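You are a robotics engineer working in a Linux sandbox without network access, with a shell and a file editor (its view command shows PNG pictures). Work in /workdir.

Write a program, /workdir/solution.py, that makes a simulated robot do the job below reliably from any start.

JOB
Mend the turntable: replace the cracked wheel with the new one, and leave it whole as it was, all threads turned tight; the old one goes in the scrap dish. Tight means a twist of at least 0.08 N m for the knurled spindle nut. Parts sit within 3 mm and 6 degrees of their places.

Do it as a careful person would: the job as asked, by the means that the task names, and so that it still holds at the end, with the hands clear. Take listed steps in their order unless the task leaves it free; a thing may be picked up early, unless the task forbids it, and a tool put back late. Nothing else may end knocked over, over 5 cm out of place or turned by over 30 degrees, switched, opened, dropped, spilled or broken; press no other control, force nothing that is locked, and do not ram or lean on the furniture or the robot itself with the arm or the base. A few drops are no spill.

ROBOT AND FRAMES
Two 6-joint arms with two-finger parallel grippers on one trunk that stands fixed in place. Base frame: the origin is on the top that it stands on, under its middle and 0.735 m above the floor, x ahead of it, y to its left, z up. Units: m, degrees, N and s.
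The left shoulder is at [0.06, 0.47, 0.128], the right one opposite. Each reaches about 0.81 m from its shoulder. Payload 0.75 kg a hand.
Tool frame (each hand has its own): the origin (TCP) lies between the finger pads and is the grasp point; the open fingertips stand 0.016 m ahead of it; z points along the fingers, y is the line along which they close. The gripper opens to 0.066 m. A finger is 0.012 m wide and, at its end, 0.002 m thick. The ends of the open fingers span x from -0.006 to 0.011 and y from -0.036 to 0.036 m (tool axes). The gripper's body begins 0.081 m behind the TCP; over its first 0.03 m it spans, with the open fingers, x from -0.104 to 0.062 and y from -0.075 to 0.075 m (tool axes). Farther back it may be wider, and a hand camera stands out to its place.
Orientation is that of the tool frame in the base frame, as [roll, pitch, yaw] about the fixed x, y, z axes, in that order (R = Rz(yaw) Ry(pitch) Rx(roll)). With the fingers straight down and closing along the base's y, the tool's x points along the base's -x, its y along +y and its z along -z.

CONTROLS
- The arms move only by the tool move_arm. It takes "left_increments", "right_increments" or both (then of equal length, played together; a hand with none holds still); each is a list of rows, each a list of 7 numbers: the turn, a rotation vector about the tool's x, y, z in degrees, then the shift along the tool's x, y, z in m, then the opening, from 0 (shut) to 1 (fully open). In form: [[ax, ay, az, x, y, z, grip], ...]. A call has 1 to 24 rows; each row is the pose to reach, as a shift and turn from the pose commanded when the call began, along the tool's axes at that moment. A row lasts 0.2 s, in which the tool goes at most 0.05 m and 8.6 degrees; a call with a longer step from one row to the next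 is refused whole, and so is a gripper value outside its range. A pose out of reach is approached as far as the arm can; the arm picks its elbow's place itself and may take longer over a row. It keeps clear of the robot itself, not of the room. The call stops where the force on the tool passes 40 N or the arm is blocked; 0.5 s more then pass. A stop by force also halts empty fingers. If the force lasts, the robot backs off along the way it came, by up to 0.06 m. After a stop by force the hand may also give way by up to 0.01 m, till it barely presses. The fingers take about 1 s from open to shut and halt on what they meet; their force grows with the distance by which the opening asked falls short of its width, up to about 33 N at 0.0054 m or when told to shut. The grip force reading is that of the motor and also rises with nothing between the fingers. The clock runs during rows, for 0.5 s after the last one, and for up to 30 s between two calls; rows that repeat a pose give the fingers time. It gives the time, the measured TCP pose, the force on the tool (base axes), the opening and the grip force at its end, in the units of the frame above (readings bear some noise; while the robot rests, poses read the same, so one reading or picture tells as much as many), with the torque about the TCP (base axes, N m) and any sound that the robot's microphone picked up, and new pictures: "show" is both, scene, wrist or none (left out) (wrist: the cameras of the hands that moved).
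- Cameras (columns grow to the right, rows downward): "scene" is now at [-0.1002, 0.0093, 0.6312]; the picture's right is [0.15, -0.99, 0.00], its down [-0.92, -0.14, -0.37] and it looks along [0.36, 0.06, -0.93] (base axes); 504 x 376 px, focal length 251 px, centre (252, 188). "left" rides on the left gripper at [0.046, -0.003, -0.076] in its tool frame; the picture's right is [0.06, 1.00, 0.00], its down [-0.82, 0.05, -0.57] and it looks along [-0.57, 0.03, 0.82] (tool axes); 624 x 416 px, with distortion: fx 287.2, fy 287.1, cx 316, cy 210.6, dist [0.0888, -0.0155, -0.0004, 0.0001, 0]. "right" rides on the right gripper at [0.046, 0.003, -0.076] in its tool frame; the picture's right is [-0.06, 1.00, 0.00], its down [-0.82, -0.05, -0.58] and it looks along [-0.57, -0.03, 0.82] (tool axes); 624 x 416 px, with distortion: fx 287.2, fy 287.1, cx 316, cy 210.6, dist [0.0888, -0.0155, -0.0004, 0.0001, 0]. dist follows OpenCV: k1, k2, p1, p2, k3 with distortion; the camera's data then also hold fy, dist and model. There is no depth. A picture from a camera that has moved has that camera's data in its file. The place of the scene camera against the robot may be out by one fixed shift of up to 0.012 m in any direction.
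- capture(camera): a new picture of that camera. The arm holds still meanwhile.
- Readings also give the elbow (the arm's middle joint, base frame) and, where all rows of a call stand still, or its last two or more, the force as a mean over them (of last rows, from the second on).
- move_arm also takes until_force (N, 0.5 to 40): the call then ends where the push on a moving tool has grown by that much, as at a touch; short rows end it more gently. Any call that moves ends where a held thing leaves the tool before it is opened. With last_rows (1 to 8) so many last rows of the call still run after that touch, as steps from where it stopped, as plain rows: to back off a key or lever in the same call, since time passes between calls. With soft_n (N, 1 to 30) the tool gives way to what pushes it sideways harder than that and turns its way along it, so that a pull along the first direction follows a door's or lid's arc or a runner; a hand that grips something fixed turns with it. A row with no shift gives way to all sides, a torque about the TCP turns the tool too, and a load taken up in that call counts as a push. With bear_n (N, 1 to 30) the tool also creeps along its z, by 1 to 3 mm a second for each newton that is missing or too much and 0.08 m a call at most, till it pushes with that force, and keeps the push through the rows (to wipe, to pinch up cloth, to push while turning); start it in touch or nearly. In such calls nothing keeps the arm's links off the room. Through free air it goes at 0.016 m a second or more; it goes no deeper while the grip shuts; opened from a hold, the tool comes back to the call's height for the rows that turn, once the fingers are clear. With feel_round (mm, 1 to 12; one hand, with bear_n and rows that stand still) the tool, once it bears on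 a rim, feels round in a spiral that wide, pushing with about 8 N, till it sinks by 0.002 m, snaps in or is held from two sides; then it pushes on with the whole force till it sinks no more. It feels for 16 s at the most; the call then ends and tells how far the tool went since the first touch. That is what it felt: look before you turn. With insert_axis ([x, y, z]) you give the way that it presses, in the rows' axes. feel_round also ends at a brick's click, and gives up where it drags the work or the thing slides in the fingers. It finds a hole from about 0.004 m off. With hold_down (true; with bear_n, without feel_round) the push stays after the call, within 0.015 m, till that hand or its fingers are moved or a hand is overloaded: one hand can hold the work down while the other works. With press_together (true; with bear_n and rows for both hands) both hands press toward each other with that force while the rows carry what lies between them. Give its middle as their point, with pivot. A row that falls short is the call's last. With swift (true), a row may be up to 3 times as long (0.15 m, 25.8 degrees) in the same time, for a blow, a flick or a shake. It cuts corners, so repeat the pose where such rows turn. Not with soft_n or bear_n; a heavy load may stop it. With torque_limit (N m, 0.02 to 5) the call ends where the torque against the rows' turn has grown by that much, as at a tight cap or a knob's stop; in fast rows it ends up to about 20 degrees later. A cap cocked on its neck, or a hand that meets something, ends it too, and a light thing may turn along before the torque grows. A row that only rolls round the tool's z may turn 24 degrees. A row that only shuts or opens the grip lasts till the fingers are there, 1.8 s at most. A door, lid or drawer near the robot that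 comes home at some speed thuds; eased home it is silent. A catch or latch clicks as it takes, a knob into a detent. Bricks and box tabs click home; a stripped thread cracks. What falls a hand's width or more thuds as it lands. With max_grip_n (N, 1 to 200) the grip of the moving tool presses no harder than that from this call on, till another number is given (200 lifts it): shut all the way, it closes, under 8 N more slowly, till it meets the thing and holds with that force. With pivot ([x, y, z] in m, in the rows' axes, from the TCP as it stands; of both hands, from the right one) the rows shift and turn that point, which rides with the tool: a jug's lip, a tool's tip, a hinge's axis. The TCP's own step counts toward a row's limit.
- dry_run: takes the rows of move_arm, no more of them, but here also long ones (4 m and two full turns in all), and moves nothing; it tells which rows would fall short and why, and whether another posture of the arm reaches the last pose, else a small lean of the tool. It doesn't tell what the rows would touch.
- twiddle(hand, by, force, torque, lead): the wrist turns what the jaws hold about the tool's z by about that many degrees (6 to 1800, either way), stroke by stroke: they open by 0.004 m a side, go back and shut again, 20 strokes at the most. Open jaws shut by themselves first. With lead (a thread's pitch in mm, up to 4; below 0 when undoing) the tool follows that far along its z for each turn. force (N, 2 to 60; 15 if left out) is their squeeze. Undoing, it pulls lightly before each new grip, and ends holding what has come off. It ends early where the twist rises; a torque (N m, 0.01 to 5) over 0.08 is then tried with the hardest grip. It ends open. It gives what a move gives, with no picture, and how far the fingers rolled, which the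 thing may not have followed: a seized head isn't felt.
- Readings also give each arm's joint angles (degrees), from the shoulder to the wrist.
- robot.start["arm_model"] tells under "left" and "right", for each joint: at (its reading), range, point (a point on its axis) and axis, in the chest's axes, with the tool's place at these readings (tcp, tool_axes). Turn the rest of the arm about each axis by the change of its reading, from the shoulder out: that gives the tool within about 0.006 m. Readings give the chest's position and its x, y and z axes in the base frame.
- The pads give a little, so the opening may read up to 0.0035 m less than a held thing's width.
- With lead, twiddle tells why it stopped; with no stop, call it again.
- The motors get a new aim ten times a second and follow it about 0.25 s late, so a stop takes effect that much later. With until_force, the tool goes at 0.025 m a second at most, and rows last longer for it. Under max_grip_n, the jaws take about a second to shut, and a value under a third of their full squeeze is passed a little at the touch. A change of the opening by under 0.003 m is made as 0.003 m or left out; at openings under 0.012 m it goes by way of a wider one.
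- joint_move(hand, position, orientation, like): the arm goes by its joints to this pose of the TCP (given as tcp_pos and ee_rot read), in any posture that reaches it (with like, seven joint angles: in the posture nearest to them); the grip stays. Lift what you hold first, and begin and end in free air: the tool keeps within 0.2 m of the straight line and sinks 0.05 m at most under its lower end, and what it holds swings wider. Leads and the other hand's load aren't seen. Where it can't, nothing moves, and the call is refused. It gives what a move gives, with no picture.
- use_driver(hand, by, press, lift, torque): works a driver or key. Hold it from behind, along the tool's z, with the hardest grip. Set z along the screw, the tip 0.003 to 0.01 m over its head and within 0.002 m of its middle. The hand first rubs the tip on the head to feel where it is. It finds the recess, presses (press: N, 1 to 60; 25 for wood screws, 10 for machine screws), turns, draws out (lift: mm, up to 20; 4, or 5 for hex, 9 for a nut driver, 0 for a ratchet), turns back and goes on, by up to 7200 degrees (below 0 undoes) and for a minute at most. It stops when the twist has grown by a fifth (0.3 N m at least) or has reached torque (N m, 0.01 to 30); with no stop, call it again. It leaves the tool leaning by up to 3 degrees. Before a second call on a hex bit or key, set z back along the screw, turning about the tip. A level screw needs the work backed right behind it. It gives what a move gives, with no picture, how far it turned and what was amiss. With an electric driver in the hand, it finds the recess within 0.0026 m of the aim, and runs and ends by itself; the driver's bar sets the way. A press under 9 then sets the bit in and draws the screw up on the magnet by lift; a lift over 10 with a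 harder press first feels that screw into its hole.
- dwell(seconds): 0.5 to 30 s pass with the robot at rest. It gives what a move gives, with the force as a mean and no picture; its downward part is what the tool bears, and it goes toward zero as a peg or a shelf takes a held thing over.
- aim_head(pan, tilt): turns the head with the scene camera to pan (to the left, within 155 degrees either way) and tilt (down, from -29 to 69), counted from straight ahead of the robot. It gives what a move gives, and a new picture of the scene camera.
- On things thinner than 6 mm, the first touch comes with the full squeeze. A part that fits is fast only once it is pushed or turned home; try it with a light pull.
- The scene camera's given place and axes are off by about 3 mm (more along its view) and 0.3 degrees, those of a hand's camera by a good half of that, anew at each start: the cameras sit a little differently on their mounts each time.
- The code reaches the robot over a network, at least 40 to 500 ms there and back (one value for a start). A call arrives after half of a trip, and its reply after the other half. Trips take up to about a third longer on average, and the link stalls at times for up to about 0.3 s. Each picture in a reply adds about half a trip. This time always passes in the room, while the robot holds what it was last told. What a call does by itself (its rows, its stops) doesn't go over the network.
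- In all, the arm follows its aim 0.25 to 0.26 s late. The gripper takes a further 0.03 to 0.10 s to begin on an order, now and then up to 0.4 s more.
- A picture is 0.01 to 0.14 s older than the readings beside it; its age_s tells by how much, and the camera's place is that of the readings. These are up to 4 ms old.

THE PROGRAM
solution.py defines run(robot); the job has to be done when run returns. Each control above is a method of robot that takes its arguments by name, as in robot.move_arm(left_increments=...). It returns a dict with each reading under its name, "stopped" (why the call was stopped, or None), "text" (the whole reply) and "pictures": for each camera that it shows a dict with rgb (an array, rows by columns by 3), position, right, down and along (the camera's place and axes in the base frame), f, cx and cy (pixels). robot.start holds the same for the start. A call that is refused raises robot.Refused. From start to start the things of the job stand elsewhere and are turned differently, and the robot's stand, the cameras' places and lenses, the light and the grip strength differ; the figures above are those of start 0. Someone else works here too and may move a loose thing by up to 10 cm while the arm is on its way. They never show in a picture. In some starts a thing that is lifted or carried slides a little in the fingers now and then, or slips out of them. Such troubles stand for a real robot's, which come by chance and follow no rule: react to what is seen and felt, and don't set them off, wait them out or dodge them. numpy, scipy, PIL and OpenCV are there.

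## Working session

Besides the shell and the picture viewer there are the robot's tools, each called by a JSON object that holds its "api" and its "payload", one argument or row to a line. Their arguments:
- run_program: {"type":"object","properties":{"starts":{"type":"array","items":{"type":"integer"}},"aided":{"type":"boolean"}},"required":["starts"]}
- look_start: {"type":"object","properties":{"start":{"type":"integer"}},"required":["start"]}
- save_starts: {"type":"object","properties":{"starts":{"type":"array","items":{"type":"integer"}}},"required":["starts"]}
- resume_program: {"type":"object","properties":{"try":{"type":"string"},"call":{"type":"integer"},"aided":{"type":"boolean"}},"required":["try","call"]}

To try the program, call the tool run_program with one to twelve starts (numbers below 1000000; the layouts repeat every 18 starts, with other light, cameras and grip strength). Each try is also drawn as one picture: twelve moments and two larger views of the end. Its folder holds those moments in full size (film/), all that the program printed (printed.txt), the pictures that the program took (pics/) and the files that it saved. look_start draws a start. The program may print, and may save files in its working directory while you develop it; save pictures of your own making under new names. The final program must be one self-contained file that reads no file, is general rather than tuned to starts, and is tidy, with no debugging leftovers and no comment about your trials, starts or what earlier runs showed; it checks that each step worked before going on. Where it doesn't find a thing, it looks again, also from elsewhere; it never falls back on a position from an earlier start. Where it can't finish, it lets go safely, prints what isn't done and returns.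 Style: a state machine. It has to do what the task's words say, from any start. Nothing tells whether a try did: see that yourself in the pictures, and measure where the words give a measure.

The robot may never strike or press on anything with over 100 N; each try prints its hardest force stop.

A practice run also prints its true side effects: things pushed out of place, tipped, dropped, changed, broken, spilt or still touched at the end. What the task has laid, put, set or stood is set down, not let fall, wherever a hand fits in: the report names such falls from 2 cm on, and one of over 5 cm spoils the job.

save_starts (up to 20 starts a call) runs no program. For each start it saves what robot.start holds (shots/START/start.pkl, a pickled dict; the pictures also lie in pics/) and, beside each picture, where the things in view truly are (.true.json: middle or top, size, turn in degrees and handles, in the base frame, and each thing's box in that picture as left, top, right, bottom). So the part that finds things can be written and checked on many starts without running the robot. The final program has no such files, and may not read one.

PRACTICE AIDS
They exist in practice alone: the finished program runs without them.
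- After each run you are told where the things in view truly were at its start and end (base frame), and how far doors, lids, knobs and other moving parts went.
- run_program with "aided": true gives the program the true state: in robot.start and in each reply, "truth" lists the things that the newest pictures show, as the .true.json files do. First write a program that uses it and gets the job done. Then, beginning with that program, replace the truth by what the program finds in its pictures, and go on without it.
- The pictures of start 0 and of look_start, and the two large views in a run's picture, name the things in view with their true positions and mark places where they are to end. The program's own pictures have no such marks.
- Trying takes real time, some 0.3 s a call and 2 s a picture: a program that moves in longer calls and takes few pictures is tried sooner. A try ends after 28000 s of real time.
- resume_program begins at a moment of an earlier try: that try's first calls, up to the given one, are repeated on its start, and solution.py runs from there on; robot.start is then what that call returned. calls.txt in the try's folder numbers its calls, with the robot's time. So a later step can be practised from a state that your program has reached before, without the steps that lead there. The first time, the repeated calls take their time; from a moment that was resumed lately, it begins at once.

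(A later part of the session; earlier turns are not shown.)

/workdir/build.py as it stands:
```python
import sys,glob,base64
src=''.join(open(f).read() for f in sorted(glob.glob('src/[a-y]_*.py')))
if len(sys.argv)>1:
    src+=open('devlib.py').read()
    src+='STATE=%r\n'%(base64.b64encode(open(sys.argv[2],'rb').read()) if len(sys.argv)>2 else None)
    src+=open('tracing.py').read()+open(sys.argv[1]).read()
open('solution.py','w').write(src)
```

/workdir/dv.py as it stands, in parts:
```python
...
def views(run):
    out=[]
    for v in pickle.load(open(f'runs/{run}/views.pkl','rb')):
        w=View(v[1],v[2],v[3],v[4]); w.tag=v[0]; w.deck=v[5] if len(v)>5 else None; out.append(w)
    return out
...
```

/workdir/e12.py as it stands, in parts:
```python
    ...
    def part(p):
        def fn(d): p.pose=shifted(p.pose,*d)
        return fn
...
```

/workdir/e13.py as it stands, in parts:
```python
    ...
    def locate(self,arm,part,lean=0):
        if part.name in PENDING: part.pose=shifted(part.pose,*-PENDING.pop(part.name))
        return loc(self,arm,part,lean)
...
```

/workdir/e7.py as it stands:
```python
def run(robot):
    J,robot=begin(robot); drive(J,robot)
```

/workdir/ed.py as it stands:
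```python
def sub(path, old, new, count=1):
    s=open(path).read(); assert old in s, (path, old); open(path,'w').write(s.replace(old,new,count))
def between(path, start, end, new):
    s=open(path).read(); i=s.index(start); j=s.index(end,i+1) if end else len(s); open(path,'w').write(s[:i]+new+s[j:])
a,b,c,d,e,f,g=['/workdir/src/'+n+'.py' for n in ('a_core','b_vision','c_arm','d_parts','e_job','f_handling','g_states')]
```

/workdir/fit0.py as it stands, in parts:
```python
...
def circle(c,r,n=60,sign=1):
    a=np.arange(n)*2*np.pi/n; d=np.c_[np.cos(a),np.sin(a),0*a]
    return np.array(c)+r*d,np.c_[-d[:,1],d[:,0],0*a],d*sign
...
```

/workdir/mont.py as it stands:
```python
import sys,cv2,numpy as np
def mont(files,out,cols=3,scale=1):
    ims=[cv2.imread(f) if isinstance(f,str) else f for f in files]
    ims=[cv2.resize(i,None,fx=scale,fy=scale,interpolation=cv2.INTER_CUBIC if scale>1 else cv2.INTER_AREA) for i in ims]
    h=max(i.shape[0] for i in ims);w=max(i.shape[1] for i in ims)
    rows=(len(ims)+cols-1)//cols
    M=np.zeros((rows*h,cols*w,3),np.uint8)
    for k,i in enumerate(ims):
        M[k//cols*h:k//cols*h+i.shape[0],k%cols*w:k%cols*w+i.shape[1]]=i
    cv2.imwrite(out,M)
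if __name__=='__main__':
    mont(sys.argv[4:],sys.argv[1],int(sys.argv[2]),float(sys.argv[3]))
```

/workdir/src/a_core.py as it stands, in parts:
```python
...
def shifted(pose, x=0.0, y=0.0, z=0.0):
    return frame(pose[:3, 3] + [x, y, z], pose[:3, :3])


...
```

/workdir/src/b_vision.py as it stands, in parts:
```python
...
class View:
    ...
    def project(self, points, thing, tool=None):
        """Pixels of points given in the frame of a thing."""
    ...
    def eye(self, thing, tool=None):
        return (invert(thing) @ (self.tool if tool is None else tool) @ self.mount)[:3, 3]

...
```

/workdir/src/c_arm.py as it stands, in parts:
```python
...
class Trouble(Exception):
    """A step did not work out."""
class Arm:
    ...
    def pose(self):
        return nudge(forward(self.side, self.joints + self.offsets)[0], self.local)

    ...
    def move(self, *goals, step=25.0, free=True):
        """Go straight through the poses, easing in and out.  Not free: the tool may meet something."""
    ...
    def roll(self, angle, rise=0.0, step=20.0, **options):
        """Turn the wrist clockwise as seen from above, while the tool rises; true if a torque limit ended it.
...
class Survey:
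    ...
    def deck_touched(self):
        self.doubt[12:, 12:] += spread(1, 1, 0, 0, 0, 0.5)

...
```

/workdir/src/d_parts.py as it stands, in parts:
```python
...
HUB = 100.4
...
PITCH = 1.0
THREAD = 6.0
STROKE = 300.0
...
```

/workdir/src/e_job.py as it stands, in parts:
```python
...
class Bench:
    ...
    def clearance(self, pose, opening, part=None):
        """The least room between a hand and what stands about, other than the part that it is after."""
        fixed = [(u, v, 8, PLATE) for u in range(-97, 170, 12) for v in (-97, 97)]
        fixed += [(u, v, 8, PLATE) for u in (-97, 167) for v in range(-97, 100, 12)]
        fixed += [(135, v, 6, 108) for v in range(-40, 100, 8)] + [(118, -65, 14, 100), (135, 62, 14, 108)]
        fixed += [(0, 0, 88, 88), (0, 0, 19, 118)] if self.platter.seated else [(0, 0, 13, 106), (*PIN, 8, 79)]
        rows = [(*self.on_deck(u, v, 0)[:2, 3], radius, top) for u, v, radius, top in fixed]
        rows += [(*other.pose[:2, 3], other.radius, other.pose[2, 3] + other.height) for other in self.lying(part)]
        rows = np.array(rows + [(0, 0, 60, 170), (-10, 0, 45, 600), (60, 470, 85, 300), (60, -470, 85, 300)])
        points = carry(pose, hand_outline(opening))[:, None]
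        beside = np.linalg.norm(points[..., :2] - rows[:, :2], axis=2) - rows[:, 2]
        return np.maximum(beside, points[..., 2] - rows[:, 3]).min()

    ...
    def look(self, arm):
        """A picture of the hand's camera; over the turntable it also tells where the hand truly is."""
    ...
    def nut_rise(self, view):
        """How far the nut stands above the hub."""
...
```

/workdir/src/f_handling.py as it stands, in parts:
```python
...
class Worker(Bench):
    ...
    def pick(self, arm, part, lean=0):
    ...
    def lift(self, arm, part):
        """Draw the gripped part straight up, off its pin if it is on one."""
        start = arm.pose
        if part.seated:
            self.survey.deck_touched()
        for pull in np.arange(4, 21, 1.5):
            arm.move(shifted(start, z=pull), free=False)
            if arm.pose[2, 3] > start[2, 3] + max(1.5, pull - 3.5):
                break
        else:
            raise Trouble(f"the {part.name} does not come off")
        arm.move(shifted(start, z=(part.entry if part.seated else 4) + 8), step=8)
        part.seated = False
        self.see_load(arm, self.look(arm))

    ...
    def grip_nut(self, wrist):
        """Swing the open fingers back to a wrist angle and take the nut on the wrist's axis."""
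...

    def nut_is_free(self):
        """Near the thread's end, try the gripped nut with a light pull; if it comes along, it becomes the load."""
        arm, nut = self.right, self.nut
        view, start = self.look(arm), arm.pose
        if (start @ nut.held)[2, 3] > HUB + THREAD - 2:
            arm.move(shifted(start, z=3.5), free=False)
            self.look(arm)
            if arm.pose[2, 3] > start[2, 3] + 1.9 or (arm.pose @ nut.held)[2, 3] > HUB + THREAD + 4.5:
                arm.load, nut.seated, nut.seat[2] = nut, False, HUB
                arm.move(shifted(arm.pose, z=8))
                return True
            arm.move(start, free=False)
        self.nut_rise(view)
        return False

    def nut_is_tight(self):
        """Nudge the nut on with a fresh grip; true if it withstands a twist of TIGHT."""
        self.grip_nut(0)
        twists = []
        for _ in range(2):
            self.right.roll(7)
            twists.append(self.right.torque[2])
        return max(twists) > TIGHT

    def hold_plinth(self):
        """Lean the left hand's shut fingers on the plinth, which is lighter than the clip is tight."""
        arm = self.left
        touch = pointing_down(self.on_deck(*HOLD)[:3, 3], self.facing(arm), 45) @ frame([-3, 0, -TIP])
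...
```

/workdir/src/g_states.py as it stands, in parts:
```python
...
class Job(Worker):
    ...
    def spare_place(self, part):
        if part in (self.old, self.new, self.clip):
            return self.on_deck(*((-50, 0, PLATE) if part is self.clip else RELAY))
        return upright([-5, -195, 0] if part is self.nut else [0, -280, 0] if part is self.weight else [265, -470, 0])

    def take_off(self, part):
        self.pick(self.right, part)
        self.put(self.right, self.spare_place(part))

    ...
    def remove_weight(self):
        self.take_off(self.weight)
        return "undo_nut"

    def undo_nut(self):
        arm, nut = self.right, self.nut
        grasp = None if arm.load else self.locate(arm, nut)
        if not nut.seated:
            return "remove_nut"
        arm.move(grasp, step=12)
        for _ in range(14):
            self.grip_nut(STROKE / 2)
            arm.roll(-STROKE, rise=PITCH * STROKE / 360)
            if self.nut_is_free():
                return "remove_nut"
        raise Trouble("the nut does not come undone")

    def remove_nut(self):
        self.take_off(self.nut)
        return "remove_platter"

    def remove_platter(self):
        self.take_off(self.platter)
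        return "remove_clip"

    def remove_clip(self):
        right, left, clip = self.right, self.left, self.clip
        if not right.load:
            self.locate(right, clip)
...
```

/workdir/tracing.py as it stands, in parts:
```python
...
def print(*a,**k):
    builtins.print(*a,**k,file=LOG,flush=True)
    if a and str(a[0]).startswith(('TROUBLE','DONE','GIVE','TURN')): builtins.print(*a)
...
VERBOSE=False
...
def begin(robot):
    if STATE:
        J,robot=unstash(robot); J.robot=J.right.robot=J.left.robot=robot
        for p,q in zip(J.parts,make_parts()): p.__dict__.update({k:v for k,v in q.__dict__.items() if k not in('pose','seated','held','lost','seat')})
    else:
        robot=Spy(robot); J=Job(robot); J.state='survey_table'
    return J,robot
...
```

View /workdir/o.png

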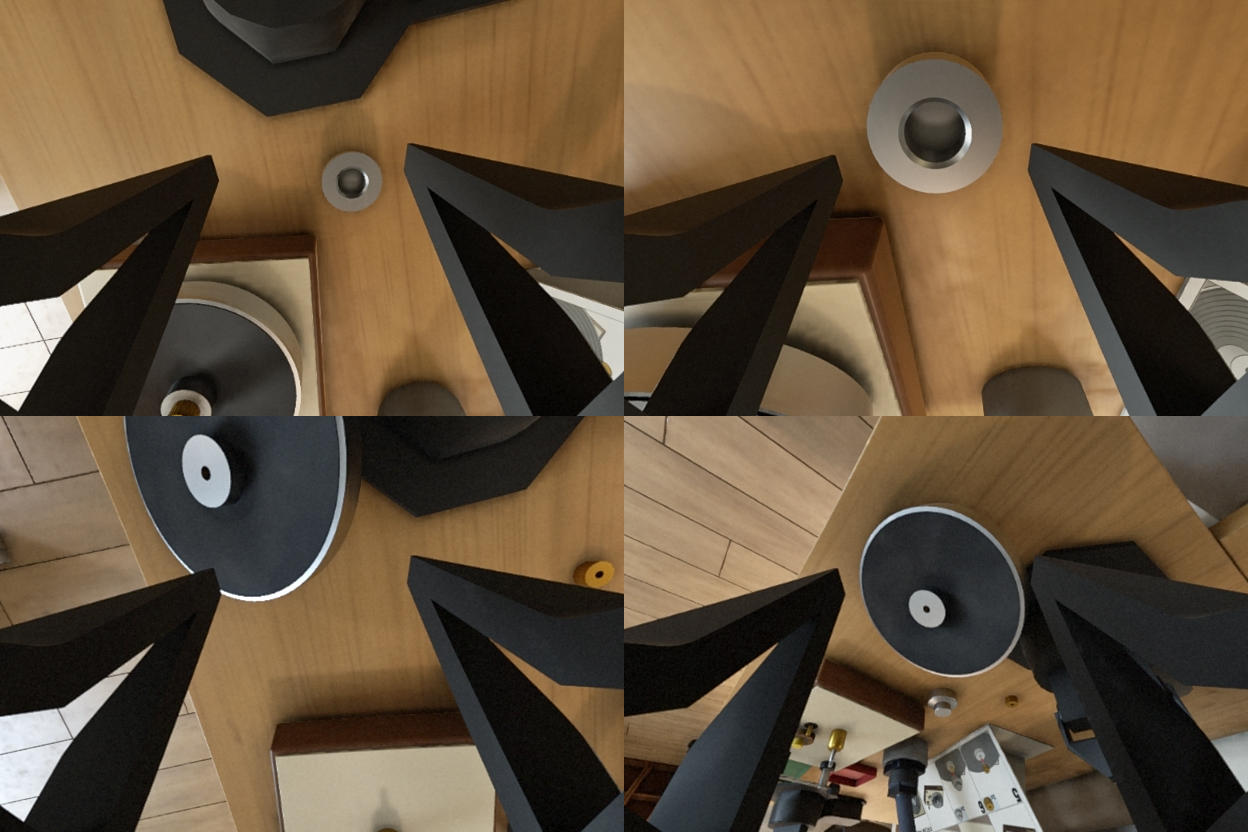

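```bash
cd /workdir && for s in 526 527; do sed -n '/== undo_nut/,/== remove_clip/p' runs/046_start$s/log.txt | cut -c1-170; done; for r in runs/040_* runs/045_* runs/046_*; do echo -n "$r: "; sed -n '/== undo_nut/,/== remove_nut/p' $r/log.txt | awk '/rise/{printf "%s ",$2} / v[0-9]+ r/{n++} END{print " looks " n}'; done
```

```text
== undo_nut 62s stash 33
  #35 v9 r 0.90 [ 0.2  0.2 -0.5 -0.1 -0.   0. ] deck [ 181.7 -131.6]
     spot spindle nut 0.96 0.96 ([181.7, -131.6, 100.7], [-0.0, 0.0, 100.7])
  #43 v10 r 0.86 [ 0.   0.   0.3 -0.4 -0.2  0.1] deck [ 181.5 -132.4]
     rise 1.59 0.76 0.84
  #48 v11 r 0.86 [ 0.   0.1 -0.1 -0.   0.1  0. ] deck [ 181.5 -132.6]
     rise 2.23 0.76 0.86
  #53 v12 r 0.85 [-0.1 -0.1  0.1 -0.  -0.1  0. ] deck [ 181.7 -132.5]
     rise 3.10 0.77 0.86
  #63 v13 r 0.88 [ 0.3  0.7 -0.   0.1 -0.   0.1] deck [ 181.2 -133.8]
  #65 v14 r 0.86 [ 0.  -0.   0.1 -0.   0.  -0.2] deck [ 181.2 -133.8]
     rise 4.10 0.77 0.93
  #73 v15 r 0.88 [-0.  -0.  -0.1  0.   0.1  0.1] deck [ 181.1 -133.8]
  #75 v16 r 0.87 [ 0.3  0.7  0.1 -0.  -0.  -0.2] deck [ 180.9 -134.3]
     rise 4.38 0.77 0.88
  #82 v17 r 0.87 [ 0.1  0.2  0.1 -0.   0.   0.1] deck [ 180.7 -134.6]
  #84 v18 r 0.88 [ 0.   0.2  0.  -0.  -0.  -0.2] deck [ 180.7 -134.8]
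     rise 5.41 0.78 0.89
  #91 v19 r 0.88 [-0.   0.1 -0.1  0.  -0.   0.1] deck [ 180.7 -135. ]
  #93 v20 r 0.90 [ 0.  -0.   0.  -0.  -0.  -0.2] deck [ 180.7 -135. ]
     rise 6.57 0.78 0.85
  #108 v21 r 0.85 [0.  0.2 0.2 0.  0.1 0.1] deck [ 180.6 -135.3]
  #110 v22 r 0.88 [ 0.3  0.2  0.4 -0.  -0.1 -0.3] deck [ 180.4 -135.4]
== remove_nut 192s stash 111
TURN moved spindle nut [-45.  13.] to [ -50. -182.]
  #115 v23 r
     load spindle nut 0.89 [-0.1 -0.1  0.4 -0.   0. ] at [ 0.9 -0.1 18.9]
     lowered 2.8 [ 1.4  0.8 17.5]
  #121 v24 r
     spot spindle nut 0.76 0.96 ([-49.6, -180.6, 1.9], [-56.1, 227.6, 1.9])
== remove_platter 210s stash 121
  #123 v25 r 0.93 [-0.3 -0.7 -0.9  0.4  0.1 -0.1] deck [ 180.4 -134.9]
     spot platter 0.99 1.00 ([180.4, -134.9, 60.4], [0.0, 0.0, 60.4])
     width 37.5 #127 yaw 87 lean 0 grip 33.4
TROUBLE #139 remove_platter the platter does not come off
== remove_platter 242s stash 145
  #147 v26 r 0.90 [ 0.   0.1 -0.4  0.   0.  -0. ] deck [ 180.4 -135. ]
     spot platter 0.99 0.99 ([180.4, -135.0, 60.4], [-0.0, -0.0, 60.4])
     width 37.5 #151 yaw 87 lean 0 grip 33.3
TROUBLE #163 remove_platter the platter does not come off
== remove_platter 270s stash 169
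  #171 v27 r 0.92 [ 0.  -0.1  0.3  0.1 -0.   0. ] deck [ 180.3 -134.7]
     spot platter 0.99 1.00 ([180.3, -134.7, 60.4], [0.0, -0.0, 60.4])
     width 37.5 #177 yaw 87 lean 0 grip 32.9
  #182 v28 r
     load platter 0.99 [ 0.1 -0.   0.3  0.1 -0. ] at [ 1.8 -0.  44.7]
TURN moved platter [ 4. 50.] to [ 269. -420.]
  #185 v29 r
     load platter 0.99 [0. 0. 0. 0. 0.] at [ 1.8 -0.  44.7]
     lowered -1.1 [ 4.3  1.2 14.8]
  #193 v30 r
     spot platter 0.99 1.00 ([270.6, -419.6, -0.8], [-280.2, -104.0, -0.8])
== remove_clip 303s stash 193
== undo_nut 62s stash 32
  #34 v9 r 0.89 [ 0.1  0.4 -1.5 -0.3  0.1  0.1] deck [ 178.3 -117.8]
     spot spindle nut 0.92 0.96 ([178.4, -117.5, 100.5], [0.2, -0.1, 100.5])
  #41 v10 r 0.86 [-0.2 -0.2  1.5  0.1 -0.1  0. ] deck [ 177.8 -118.8]
     rise 1.24 0.71 0.79
  #47 v11 r 0.91 [ 0.5  1.  -0.1  0.  -0.   0.1] deck [ 177.1 -120.3]
     rise 2.39 0.73 0.88
  #56 v12 r 0.87 [0.1 0.2 0.1 0.  0.  0. ] deck [ 176.9 -120.9]
     rise 3.04 0.75 0.86
  #64 v13 r 0.83 [-0.   0.   0.2 -0.  -0.  -0. ] deck [ 176.9 -121. ]
  #66 v14 r 0.85 [ 0.  -0.   0.  -0.  -0.  -0.2] deck [ 176.9 -121.1]
     rise 3.99 0.75 0.84
  #73 v15 r 0.84 [ 0.   0.1 -0.3  0.1  0.   0.1] deck [ 176.9 -121.1]
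  #75 v16 r 0.89 [ 0.  -0.  -0.1 -0.   0.  -0.2] deck [ 176.9 -121.1]
     rise 4.80 0.75 0.92
  #82 v17 r 0.86 [0.1 0.3 0.2 0.  0.  0.1] deck [ 176.7 -121.7]
  #84 v18 r 0.84 [ 0.1 -0.   0.  -0.   0.  -0.2] deck [ 176.6 -121.7]
     rise 5.54 0.75 0.93
  #90 v19 r 0.86 [-0.  -0.  -0.  -0.1 -0.   0.1] deck [ 176.7 -121.8]
  #92 v20 r 0.86 [ 0.2  0.5 -0.1 -0.  -0.  -0.2] deck [ 176.6 -122.1]
     rise 6.23 0.74 0.93
  #99 v21 r 0.88 [ 0.1  0.1  0.1  0.1 -0.   0.1] deck [ 176.4 -122.1]
  #101 v22 r 0.90 [ 0.1  0.4  0.7  0.1 -0.  -0.2] deck [ 176.5 -122. ]
== remove_nut 188s stash 102
TURN moved spindle nut [-48.  36.] to [ -53. -159.]
  #106 v23 r
     load spindle nut 0.81 [-0.7  0.3  1.4  0.  -0. ] at [ 0.1 -0.1 20. ]
     lowered -0.3 [-0.7  0.7 19.5]
  #114 v24 r
     spot spindle nut 0.71 0.89 ([-53.2, -157.8, -0.2], [-59.0, 224.8, -0.2])
== remove_platter 207s stash 114
  #116 v25 r 0.92 [-0.6 -0.6 -0.6  0.1  0.   0. ] deck [ 176.8 -121.6]
     spot platter 0.99 0.98 ([176.7, -121.6, 60.4], [-0.0, 0.0, 60.4])
     width 37.5 #121 yaw 84 lean 0 grip 32.8
  #125 v26 r
     load platter 0.12 [-1.4 -0.1  4.6 -0.1 -0.1] at [ 4.3  0.  45.7]
TROUBLE #125 remove_platter the platter does not sit well in the fingers
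#127 228s      TROUBLE r p [ 176.81 -117.21  141.51] yaw 83.9 z [0.38 0.48] w 0.0 F [1.6 1.  1.9] Tz 0.0
TROUBLE #127 remove_platter the right arm was stopped in row 1 (right hand): the held thing left the tool; the commanded pose is now the measured one
== remove_platter 236s stash 133
  #135 v27 r 0.43/0.41/0.41 [-0.5 -1.4  1.3 -0.1  0.   0. ] deck [ 176.8 -121.6]
     spot platter 0.96 1.00 ([176.1, -121.7, 58.9], [-0.1, 0.7, 58.9])
  #137 v28 r 0.91 [ 0.2  0.1 -0.3  0.1 -0.1 -0. ] deck [ 176.6 -121.7]
     spot platter 0.99 0.98 ([176.6, -121.7, 60.4], [-0.0, 0.0, 60.4])
     width 37.5 #141 yaw 84 lean 0 grip 33.2
  #144 v29 r
     load platter 0.99 [-0.2 -0.1  0.4  0.  -0. ] at [ 2.8 -0.1 46. ]
TURN moved platter [ 7. 47.] to [ 272. -423.]
  #147 v30 r
     load platter 1.00 [-0.  0.  0.  0. -0.] at [ 2.8 -0.1 46. ]
     lowered 1.4 [-3.   3.  24.5]
  #153 v31 r TRIM [-0.29 -0.47  0.03  1.16 -0.27 -0.93]
     spot platter 0.99 0.99 ([271.6, -420.8, 2.2], [-287.8, -125.1, 2.2])
== remove_clip 268s stash 153
runs/040_start306: 1.36 2.27 3.00 3.76 4.71 5.34 5.92  looks 13
runs/040_start307: 1.40 2.16 3.20 3.67 4.87 5.53 6.36  looks 14
runs/040_start309: 1.30 2.03 2.86 3.56 4.65 5.55 6.27  looks 14
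runs/040_start310: 1.37 2.27 3.25 3.82 4.95 5.54 6.32  looks 14
runs/040_start312: 1.59 2.19 3.32 3.91 4.81 5.41 6.39  looks 14
runs/040_start313: 1.63 2.28 3.25 4.13 4.28 5.60 6.57  looks 13
runs/040_start316: 1.42 1.99 3.18 3.91 4.46 5.69 6.54  looks 13
runs/040_start317: 1.20 2.17 2.95 3.92 4.56 5.66 6.53  looks 13
runs/040_start318: 1.60 2.38 3.22 3.97 4.37 5.19 6.45  looks 14
runs/040_start320: 1.59 2.16 3.12 3.62 4.37 5.20 6.64  looks 14
runs/040_start321: 1.51 2.19 2.99 3.76 4.30 5.44 6.17  looks 14
runs/040_start322: 1.50 2.35 3.10 3.85 4.83 5.72 6.30  looks 13
runs/045_start411: 1.42 2.18 3.16 3.82 4.70 5.39 6.24  looks 14
runs/045_start413: 1.46 2.27 2.95 3.84 4.29 5.01 6.04  looks 13
runs/045_start416: 1.50 2.25 3.15 3.97 4.71 5.52 6.41  looks 14
runs/045_start503: 1.62 2.20 3.13 3.41 4.81 5.28 6.11  looks 14
runs/045_start505: 1.59 2.37 3.16 4.14 4.97 5.74 6.59  looks 14
runs/045_start508: 1.68 2.45 3.19 3.98 4.74 5.81 6.44  looks 14
runs/045_start510: 1.34 2.07 3.12 3.84 4.57 5.77 6.57  looks 14
runs/045_start515: 1.49 2.25 2.92 3.63 4.83 4.99 5.69  looks 13
runs/046_start520: 1.14 2.31 2.81 3.87 4.39 5.20 6.42  looks 13
runs/046_start521: 1.53 2.28 3.02  looks 6
runs/046_start522: 1.35 2.19 3.01 3.89 4.68 5.28 6.55  looks 13
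runs/046_start523:  looks 
runs/046_start524: 1.20 2.20 2.94 3.84 4.70 5.62 6.32  looks 13
runs/046_start525: 1.36 2.18 2.99 3.73 4.65 5.47 6.44  looks 14
runs/046_start526: 1.59 2.23 3.10 4.10 4.38 5.41 6.57  looks 14
runs/046_start527: 1.24 2.39 3.04 3.99 4.80 5.54 6.23  looks 14
```

```bash
cd /workdir && grep -h -B1 -E "TROUBLE #.*(left the tool|left the fingers|sit well)" runs/0[34]*/log.txt /dev/null | cut -c1-170 | grep -v '^--' | head -70; grep -l -E "TROUBLE #.*(left the tool|left the fingers|sit well)" runs/0[34]*/log.txt | tr '\n' ' '
```

```text
     load axle clip 0.38 [ 1.6  0.1 -4.5 -0.   0. ] at [ 2.1 -0.1 18.9]
TROUBLE #278 fit_clip the axle clip does not sit well in the fingers
#313 529s      TROUBLE r p [ 266.76 -472.43  111.1 ] yaw 89.6 z [0.05 0.22] w 0.0 F [-2.4 -1.   0.6] Tz -0.04
TROUBLE #313 fit_platter the right arm was stopped in row 6 (right hand): the held thing left the tool; the commanded pose is now the measured one
 [-149 -0.10] [-34 0.20] [-59 -0.05] [-34 -0.18 STOP] [-60 -0.01] [-3 0.50] [-28 -0.03]#474 818s      TROUBLE r p [ 178.24 -131.45  121.18] yaw 19.7 z [-1.14 -0.75] w 0.0
TROUBLE #474 tighten_nut the right arm was stopped in row 18 (right hand): the held thing left the tool; the commanded pose is now the measured one
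 [-150 -0.08] [-108 -0.18 STOP] [-134 -0.08] [-76 0.32] [-102 -0.16]#494 857s      TROUBLE r p [ 197.48 -132.29  119.99] yaw 102.1 z [ 0.82 -0.64] w 0.0 F [0.3 1.4 1. ] T
TROUBLE #494 tighten_nut the right arm was stopped in row 16 (right hand): the held thing left the tool; the commanded pose is now the measured one
#381 702s      TROUBLE r p [198.6  -81.49 120.24] yaw -49.1 z [ 0.9  -0.16] w 0.0 F [-1.4 -5.1 -2. ] Tz -0.04
TROUBLE #381 tighten_nut the right arm was stopped in row 1 (right hand): the held thing left the tool; the commanded pose is now the measured one
 [-149 -0.08] [-34 0.00] [-59 -0.03] [-1 -0.20 STOP] [-27 -0.08] [32 0.22] [6 -0.06] [118 0.37] [93 -0.27]#391 714s      TROUBLE r p [ 219.5  -114.73  120.35] yaw -22.0 z
TROUBLE #391 tighten_nut the right arm was stopped in row 1 (right hand): the held thing left the tool; the commanded pose is now the measured one
 [-151 -0.01] [-37 0.34] [-62 -0.07] [-40 -0.17 STOP] [-65 -0.19] [-8 0.50] [-34 -0.01]#442 739s      TROUBLE r p [ 171.87 -245.25  119.75] yaw 87.1 z [ 0.24 -2.18] w 0.0
TROUBLE #442 tighten_nut the right arm was stopped in row 4 (right hand): the held thing left the tool; the commanded pose is now the measured one
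 [-151 -0.09] [-59 -0.20 STOP] [-84 -0.24]#461 770s      TROUBLE r p [ 179.72 -241.72  120.83] yaw 116.9 z [ 1.48 -1.47] w 0.0 F [2.  0.  1.4] Tz 0.0
TROUBLE #461 tighten_nut the right arm was stopped in row 8 (right hand): the held thing left the tool; the commanded pose is now the measured one
 [-150 0.03] [-37 0.29] [-61 -0.13] [-46 -0.25 STOP] [-72 -0.18] [-14 0.21] [-39 -0.12]#489 815s      TROUBLE r p [ 171.41 -244.52  121.09] yaw 87.8 z [-0.17 -2.1 ] w 0.0
TROUBLE #489 tighten_nut the right arm was stopped in row 5 (right hand): the held thing left the tool; the commanded pose is now the measured one
 [-150 -0.04] [-42 -0.17 STOP] [-67 -0.07] [-9 0.20] [-34 -0.19] [3 -0.16 STOP] [-22 -0.17]#530 892s      TROUBLE r p [ 162.9  -232.57  119.97] yaw 26.8 z [-0.79 -1.33] w
TROUBLE #530 tighten_nut the right arm was stopped in row 13 (right hand): the held thing left the tool; the commanded pose is now the measured one
     load platter 0.42 [-1.1 -0.2  7.4 -0.1 -0. ] at [ 3.1  0.  45.8]
TROUBLE #132 remove_platter the platter does not sit well in the fingers
     load platter 0.27 [ 1.9  0.1 10.9  0.   0. ] at [ 1.1  0.  45.1]
TROUBLE #323 fit_platter the platter does not sit well in the fingers
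#325 507s      TROUBLE r p [ 262.23 -473.28   58.63] yaw 87.0 z [-0.28 -0.08] w 0.0 F [-0.7 -0.6  0.7] Tz 0.0
TROUBLE #325 fit_platter the right arm was stopped in row 1 (right hand): the held thing left the tool; the commanded pose is now the measured one
#299 449s      TROUBLE r p [ 264.96 -469.31  123.12] yaw 101.6 z [ 0.19 -0.01] w 0.0 F [-2.8 -0.2 -1.7] Tz -0.05
TROUBLE #299 fit_platter the right arm was stopped in row 7 (right hand): the held thing left the tool; the commanded pose is now the measured one
 [-102 0.12] [-95 0.09] [-149 -0.09] [-11 0.06] [-66 -0.03] [72 0.10]#433 717s      TROUBLE r p [ 193.7  -115.87  120.94] yaw 53.8 z [-1.39 -1.05] w 0.0 F [-0.9 -2.3 -2.2
TROUBLE #433 tighten_nut the right arm was stopped in row 5 (right hand): the held thing left the tool; the commanded pose is now the measured one
 [-101 0.00] [-94 0.02] [-149 -0.05] [-11 0.01] [-66 -0.01] [72 -0.01] [18 -0.14]#384 702s      TROUBLE r p [ 223.45 -123.82  119.7 ] yaw -30.2 z [-1.93 -0.37] w 0.0 F [-
TROUBLE #384 tighten_nut the right arm was stopped in row 15 (right hand): the held thing left the tool; the commanded pose is now the measured one
     SOUND #453 ['heard: thud'] Fz 3
TROUBLE #453 fit_weight the right arm was stopped in row 11 (right hand): the held thing left the tool; the commanded pose is now the measured one
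#95 142s      TROUBLE r p [ 196.14 -198.94  139.69] yaw 42.9 z [-0.55 -0.53] w 0.0 F [1.8 5.8 3.4] Tz -0.04
TROUBLE #95 remove_nut the right arm was stopped in row 4 (right hand): the held thing left the tool; the commanded pose is now the measured one
#142 191s      TROUBLE r p [ 202.98 -205.14  140.72] yaw 103.9 z [0.04 0.11] w 0.0 F [2.4 4.5 2.1] Tz -0.04
TROUBLE #142 remove_nut the right arm was stopped in row 1 (right hand): the held thing left the tool; the commanded pose is now the measured one
#165 214s      TROUBLE r p [ 202.05 -206.61  141.53] yaw 103.0 z [0.53 0.29] w 0.0 F [2.3 4.2 1.4] Tz -0.01
TROUBLE #165 remove_nut the right arm was stopped in row 1 (right hand): the held thing left the tool; the commanded pose is now the measured one
#182 232s      TROUBLE r p [ 200.35 -208.44  150.44] yaw 102.2 z [ 0.01 -0.1 ] w 0.0 F [1.2 4.7 4.1] Tz -0.01
TROUBLE #182 remove_nut the right arm was stopped in row 3 (right hand): the held thing left the tool; the commanded pose is now the measured one
#26 51s      TROUBLE r p [  34.87 -340.43   70.2 ] yaw 103.0 z [-0.39 -0.02] w 0.0 F [ 0.   1.9 -1.4] Tz -0.04
TROUBLE #26 remove_weight the right arm was stopped in row 9 (right hand): the held thing left the tool; the commanded pose is now the measured one
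#121 231s      TROUBLE r p [ 245.08 -415.16   97.17] yaw 83.3 z [2.45 0.42] w 13.9 F [-4.  -1.8 15.8] Tz 0.29
TROUBLE #121 remove_platter the right arm was stopped in row 20 (right hand): the held thing left the tool; the commanded pose is now the measured one
     load platter 0.12 [-1.4 -0.1  4.6 -0.1 -0.1] at [ 4.3  0.  45.7]
TROUBLE #125 remove_platter the platter does not sit well in the fingers
#127 228s      TROUBLE r p [ 176.81 -117.21  141.51] yaw 83.9 z [0.38 0.48] w 0.0 F [1.6 1.  1.9] Tz 0.0
TROUBLE #127 remove_platter the right arm was stopped in row 1 (right hand): the held thing left the tool; the commanded pose is now the measured one
runs/037_start104/log.txt runs/037_start110/log.txt runs/037_start111/log.txt runs/037_start114/log.txt runs/039_start207/log.txt runs/039_start215/log.txt runs/040_start309/log.txt runs/040_start316/log.txt runs/040_start321/log.txt runs/046_start521/log.txt runs/046_start523/log.txt runs/046_start524/log.txt runs/046_start527/log.txt 
```

```bash
cd /workdir && grep -n -B6 -A8 "does not sit well" runs/039_start2{07,15}/log.txt runs/040_start309/log.txt runs/037_start1*/log.txt | grep -i -E "platter| v[0-9]+ " | cut -c1-190 | head -40; cat > t52.py <<'EOF'
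from dv import *
V=views('046_start527')
ims=[(255*(V[k].picture['rgb'][...,::-1]/255.)**.7).astype(np.uint8) for k in (26,29)]
cv2.imwrite('o.png',np.hstack(ims))
EOF
python3 t52.py
```

```text
runs/039_start207/log.txt-49-== remove_platter 196s stash 123
runs/039_start207/log.txt-50-  #125 v25 r 0.93 [-0.4 -0.6 -1.   0.   0.2 -0. ] deck [ 175.2 -146.1]
runs/039_start207/log.txt-51-     spot platter 1.00 1.00 ([175.2, -146.1, 60.4], [-0.0, 0.0, 60.4])
runs/039_start207/log.txt-53-  #132 v26 r
runs/039_start207/log.txt-54-     load platter 0.42 [-1.1 -0.2  7.4 -0.1 -0. ] at [ 3.1  0.  45.8]
runs/039_start207/log.txt:55:TROUBLE #132 remove_platter the platter does not sit well in the fingers
runs/039_start207/log.txt-56-== remove_platter 215s stash 136
runs/039_start207/log.txt-57-  #139 v27 r
runs/039_start207/log.txt-58-     load platter 0.43 [-1.1 -0.2  7.4 -0.1 -0.1] at [ 2.1 -0.2 53.2]
runs/039_start207/log.txt-60-  #147 v28 r
runs/039_start207/log.txt-61-     spot platter 0.99 0.99 ([265.5, -470.4, 0.3], [-318.6, -108.8, 0.3])
runs/039_start207/log.txt-63-  #150 v29 r 0.81 [ 0.9 -0.4  0.5  0.1  0.1  0.1] deck [ 175.  -146.6]
runs/039_start207/log.txt-150-== fit_platter 490s stash 313
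runs/039_start207/log.txt-151-  #316 v59 r
runs/039_start207/log.txt-152-     spot platter 0.99 1.00 ([263.1, -473.2, 0.6], [-318.0, -102.3, 0.6])
runs/039_start207/log.txt-154-  #323 v60 r
runs/039_start207/log.txt-155-     load platter 0.27 [ 1.9  0.1 10.9  0.   0. ] at [ 1.1  0.  45.1]
runs/039_start207/log.txt:156:TROUBLE #323 fit_platter the platter does not sit well in the fingers
runs/039_start207/log.txt-158-TROUBLE #325 fit_platter the right arm was stopped in row 1 (right hand): the held thing left the tool; the commanded pose is now the measured one
runs/039_start207/log.txt-159-== fit_platter 515s stash 331
runs/039_start207/log.txt-160-  #333 v61 r
runs/039_start207/log.txt-161-     spot platter 0.00 0.00 None
runs/039_start207/log.txt-162-  #335 v62 r
runs/039_start207/log.txt-163-     spot platter 0.97 1.00 ([264.2, -474.5, 0.7], [-319.2, -103.4, 0.7])
runs/037_start104/log.txt-132-  #276 v51 r 0.77 [ 0.   0.7  0.2  0.2  0.1 -0. ] deck [ 189.4 -127.1]
runs/037_start104/log.txt-134-  #278 v52 r 0.89 [ 0.5 -0.2 -1.1 -0.1  0.1  0.1] deck [ 189.6 -126.9]
runs/037_start104/log.txt-138-  #284 v53 r 0.88 [ 0.2  0.1 -0.1 -0.1  0.  -0. ] deck [ 189.6 -127. ]
runs/037_start104/log.txt-142-  #293 v54 r 0.87 [ 0.3 -0.   0.1 -0.1 -0.1  0. ] deck [ 189.2 -127. ]
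```

View /workdir/o.png

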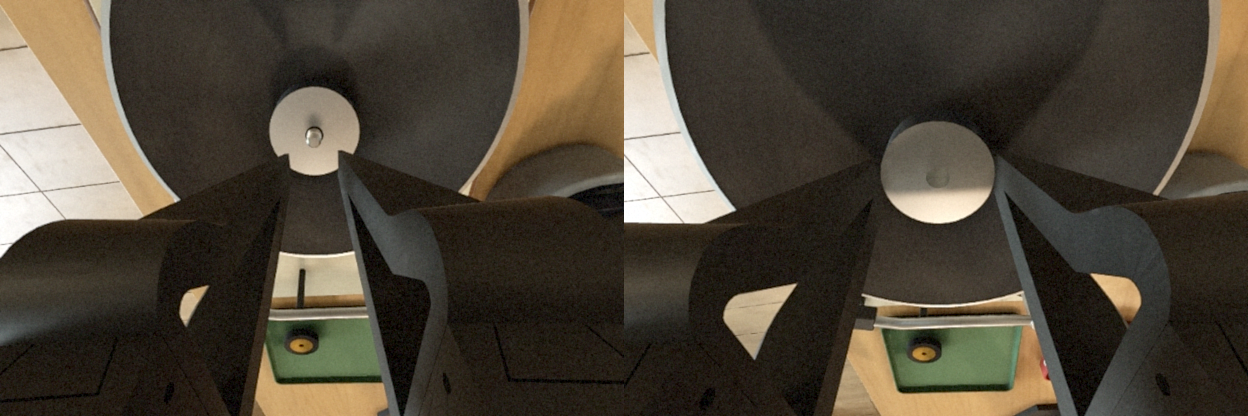

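```bash
cd /workdir && cat > t53.py <<'EOF'
from dv import *
ims=[]
for run,k in (('046_start523',7),('046_start523',9),('046_start523',10),('046_start524',26)):
    v=views(run)[k]
    im=(255*np.clip(v.picture['rgb'][...,::-1]/255.*2.2,0,1)**.55).astype(np.uint8).copy()
    for z,col in ((0,(0,0,255)),(70,(0,255,0))):
        a=np.radians(np.arange(0,360,6)); P=np.c_[60+100*np.cos(a),-470+100*np.sin(a),z+0*a]
        for u in v.project(P,np.eye(4)): cv2.circle(im,tuple(np.int32(u)),1,col,-1)
    ims.append(im); print((v.tool@v.mount)[:3,3])
cv2.imwrite('o.png',np.vstack([np.hstack(ims[:2]),np.hstack(ims[2:])]))
EOF
python3 t53.py
```

```text
[  57.62 -345.54  281.1 ]
[ 295.3  -293.56  280.15]
[  25.82 -341.42  140.13]
[ 197.36 -360.02  278.64]
```

View /workdir/o.png

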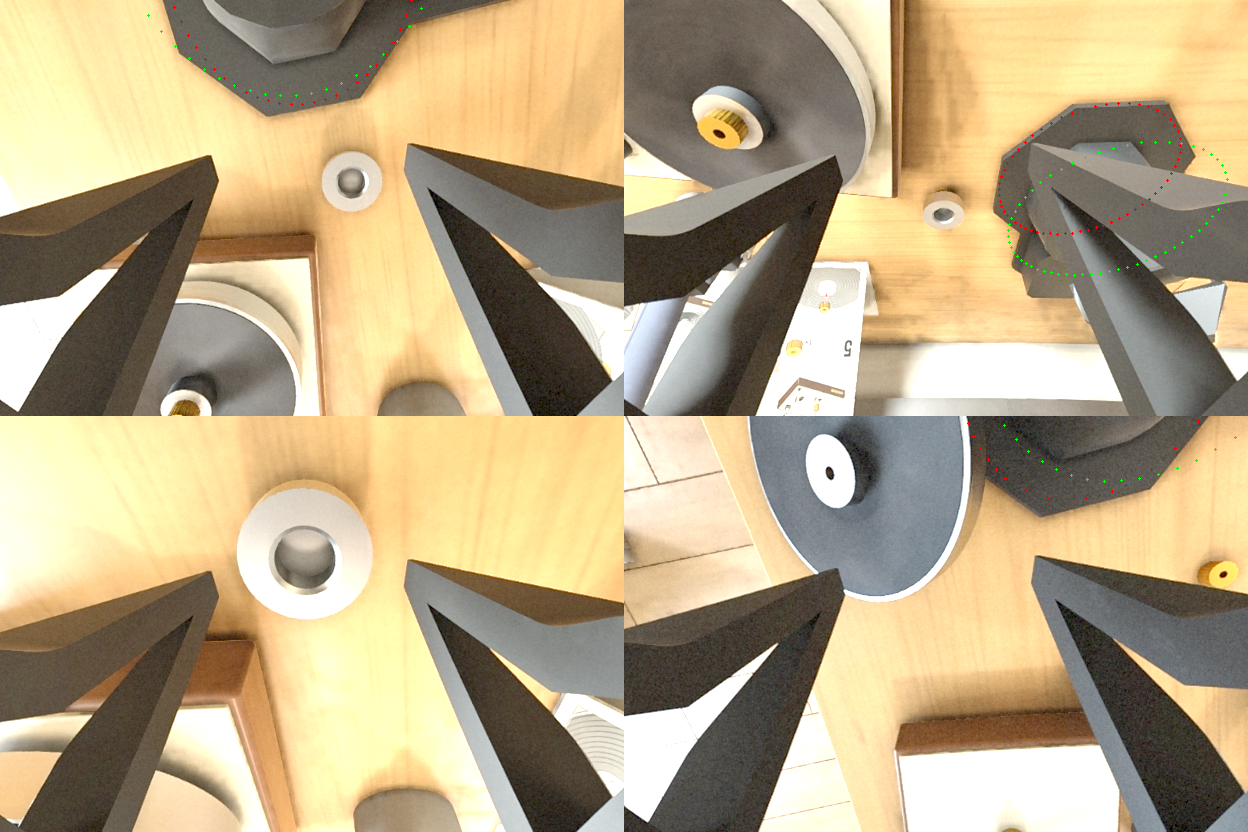

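```bash
cd /workdir && python3 - <<'EOF'
from ed import *
between(f,'    def nut_is_free(self):','    def nut_is_tight','''    def nut_is_free(self):
        """Try the gripped nut with a light pull; if it comes along, it becomes the load."""
        arm, nut = self.right, self.nut
        self.look(arm)
        start = arm.pose
        arm.move(shifted(start, z=3.5), free=False)
        self.look(arm)
        if arm.pose[2, 3] > start[2, 3] + 1.9 or (arm.pose @ nut.held)[2, 3] > HUB + THREAD + 4.5:
            arm.load, nut.seated, nut.seat[2] = nut, False, HUB
            arm.move(shifted(arm.pose, z=8))
            return True
        arm.move(start, free=False)
        return False

    def unscrew_nut(self):
        """Undo the nut stroke by stroke, and try it with a pull once it is near the thread's end."""
        arm = self.right
        for stroke in range(14):
            near_end = self.nut.seat[2] > HUB + THREAD - 0.4 or stroke * STROKE > 360 * THREAD / PITCH - STROKE
            self.grip_nut(STROKE / 2)
            arm.roll(-STROKE, rise=PITCH * STROKE / 360)
            if near_end and self.nut_is_free():
                return
            self.nut_rise(self.look(arm))
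        raise Trouble("the nut does not come undone")

''')
between(g,'    def undo_nut(self):','    def remove_platter','''    def remove_nut(self):
        arm = self.right
        if not arm.load:
            grasp = self.locate(arm, self.nut)
            if self.nut.seated:
                arm.move(grasp, step=12)
                self.unscrew_nut()
        self.take_off(self.nut)
        return "remove_platter"

''')
sub(g,'return "undo_nut"','return "remove_nut"')
sub(g,'[265, -470, 0]','[270, -470, 0]')
sub(e,'''        rows = np.array(rows + [(0, 0, 60, 170), (-10, 0, 45, 600), (60, 470, 85, 300), (60, -470, 85, 300)])
''','''        rows += [(60, y, radius, top) for y in (-470, 470) for radius, top in ((108, 90), (85, 300))]
        rows = np.array(rows + [(0, 0, 60, 170), (-10, 0, 45, 600)])
''')
EOF
cat > e14.py <<'EOF'

def run(robot):
    global VERBOSE
    J,robot=begin(robot); VERBOSE=True
    try: J.pick(J.right,J.platter)
    except Trouble as e: print('TROUBLE',e)
EOF
python3 build.py e14.py runs/046_start526/state121.pkl
```

```text
(no output)
```

{"api": "resume_program", "payload": {
  "try": "046_start526",
  "call": 121
}}

```text
start 526: the program ran to its end; ended at 227 s after 11 calls; force stops 0; side effects: turntable platter is still touched; picture: runs/047_start526/film.png
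truly, at the start (base frame, m): turntable middle [0.189, -0.1, 0.054], turned 89.0 degrees; new wheel middle [0.257, 0.21, 0.017], turned 94.0 degrees; platter middle [0.188, -0.135, 0.08], turned 89.0 degrees; record weight middle [0.188, -0.135, 0.117], turned 89.0 degrees; turntable scrap top [0.016, 0.174, 0.004], turned 121.0 degrees; spares tray middle [0.22, 0.243, 0.006], turned 94.0 degrees; scrap dish middle [0.016, 0.174, 0.011], turned 121.0 degrees
truly, at the end (base frame, m): turntable middle [0.187, -0.105, 0.054], turned 88.0 degrees; new wheel middle [0.257, 0.21, 0.017], turned 94.0 degrees; platter middle [0.185, -0.141, 0.11], turned 88.0 degrees; record weight middle [-0.052, -0.247, 0.017], turned 89.0 degrees; knurled spindle nut middle [-0.043, -0.185, 0.006], turned -167.0 degrees; turntable scrap top [0.016, 0.174, 0.004], turned 121.0 degrees; spares tray middle [0.22, 0.243, 0.006], turned 94.0 degrees; scrap dish middle [0.016, 0.174, 0.011], turned 121.0 degrees; turntable leaflet middle [-0.181, -0.13, 0.133], turned 86.0 degrees
```

```bash
cd /workdir && cut -c1-150 runs/047_start526/log.txt
```

```text
#122 215s       r p [ 180.76 -132.1   130.32] yaw 87.5 z [0.12 0.1 ] w 66.1 F [-0.6  2.9  7.7] Tz -0.03
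  #123 v0 r 0.93 [-0.4 -1.3 -1.9  0.2  0.2 -0.1] deck [ 180.4 -134.7]
     spot platter 0.99 1.00 ([180.4, -134.7, 60.4], [0.0, -0.0, 60.4])
#124 217s       r p [ 179.82 -135.04  127.06] yaw 87.3 z [-0.09 -0.07] w 54.9 F [-0.6 -2.5 -2.8] Tz 0.02
#125 218s       r p [ 179.52 -131.8   106.14] yaw 87.1 z [-0.12 -0.21] w 54.9 F [2.9 2.6 6.6] Tz -0.04
#126 219s       r p [ 180.14 -132.35  104.8 ] yaw 87.4 z [ 0.09 -0.2 ] w 54.9 F [ 4.6 15.7  0.5] Tz -0.09
#127 221s       r p [ 180.23 -132.42  104.82] yaw 87.4 z [-0.01 -0.19] w 37.5 F [1.4 6.5 0.4] Tz -0.05
     width 37.5 #127 yaw 87 lean 0 grip 33.1
#128 222s       r p [ 180.1  -132.85  105.29] yaw 87.6 z [-0.32 -0.25] w 37.5 F [  0.7   4.8 -16.7] Tz 0.03
#129 223s       r p [ 180.28 -132.83  106.68] yaw 87.6 z [-0.33 -0.25] w 37.5 F [  0.1   5.1 -15.4] Tz 0.04
#130 224s       r p [ 180.04 -132.7   108.5 ] yaw 87.6 z [-0.45 -0.44] w 37.5 F [ -0.4   1.9 -15.7] Tz -0.03
#131 226s       r p [ 179.72 -133.89  134.92] yaw 87.7 z [-0.06 -0.55] w 37.5 F [  1.3  -0.3 -14.1] Tz 0.06
  #132 v1 r
     load platter 0.99 [ 0.9  0.   1.1 -0.1  0.2] at [ 3.1  0.  45.6]
```

```bash
cd /workdir && python3 - <<'EOF'
from ed import *
sub(f,'''        start = arm.pose
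        if part.seated:
            self.survey.deck_touched()
        for pull''','''        start, sag = arm.pose, 3.5 if part is self.clip else 7
        if part.seated:
            self.survey.deck_touched()
        for pull''')
sub(f,'max(1.5, pull - 3.5)','max(1.5, pull - sag)')
EOF
sed -i 's/undo_nut/remove_nut/' e1*.py; python3 build.py e7.py
```

```text
(no output)
```

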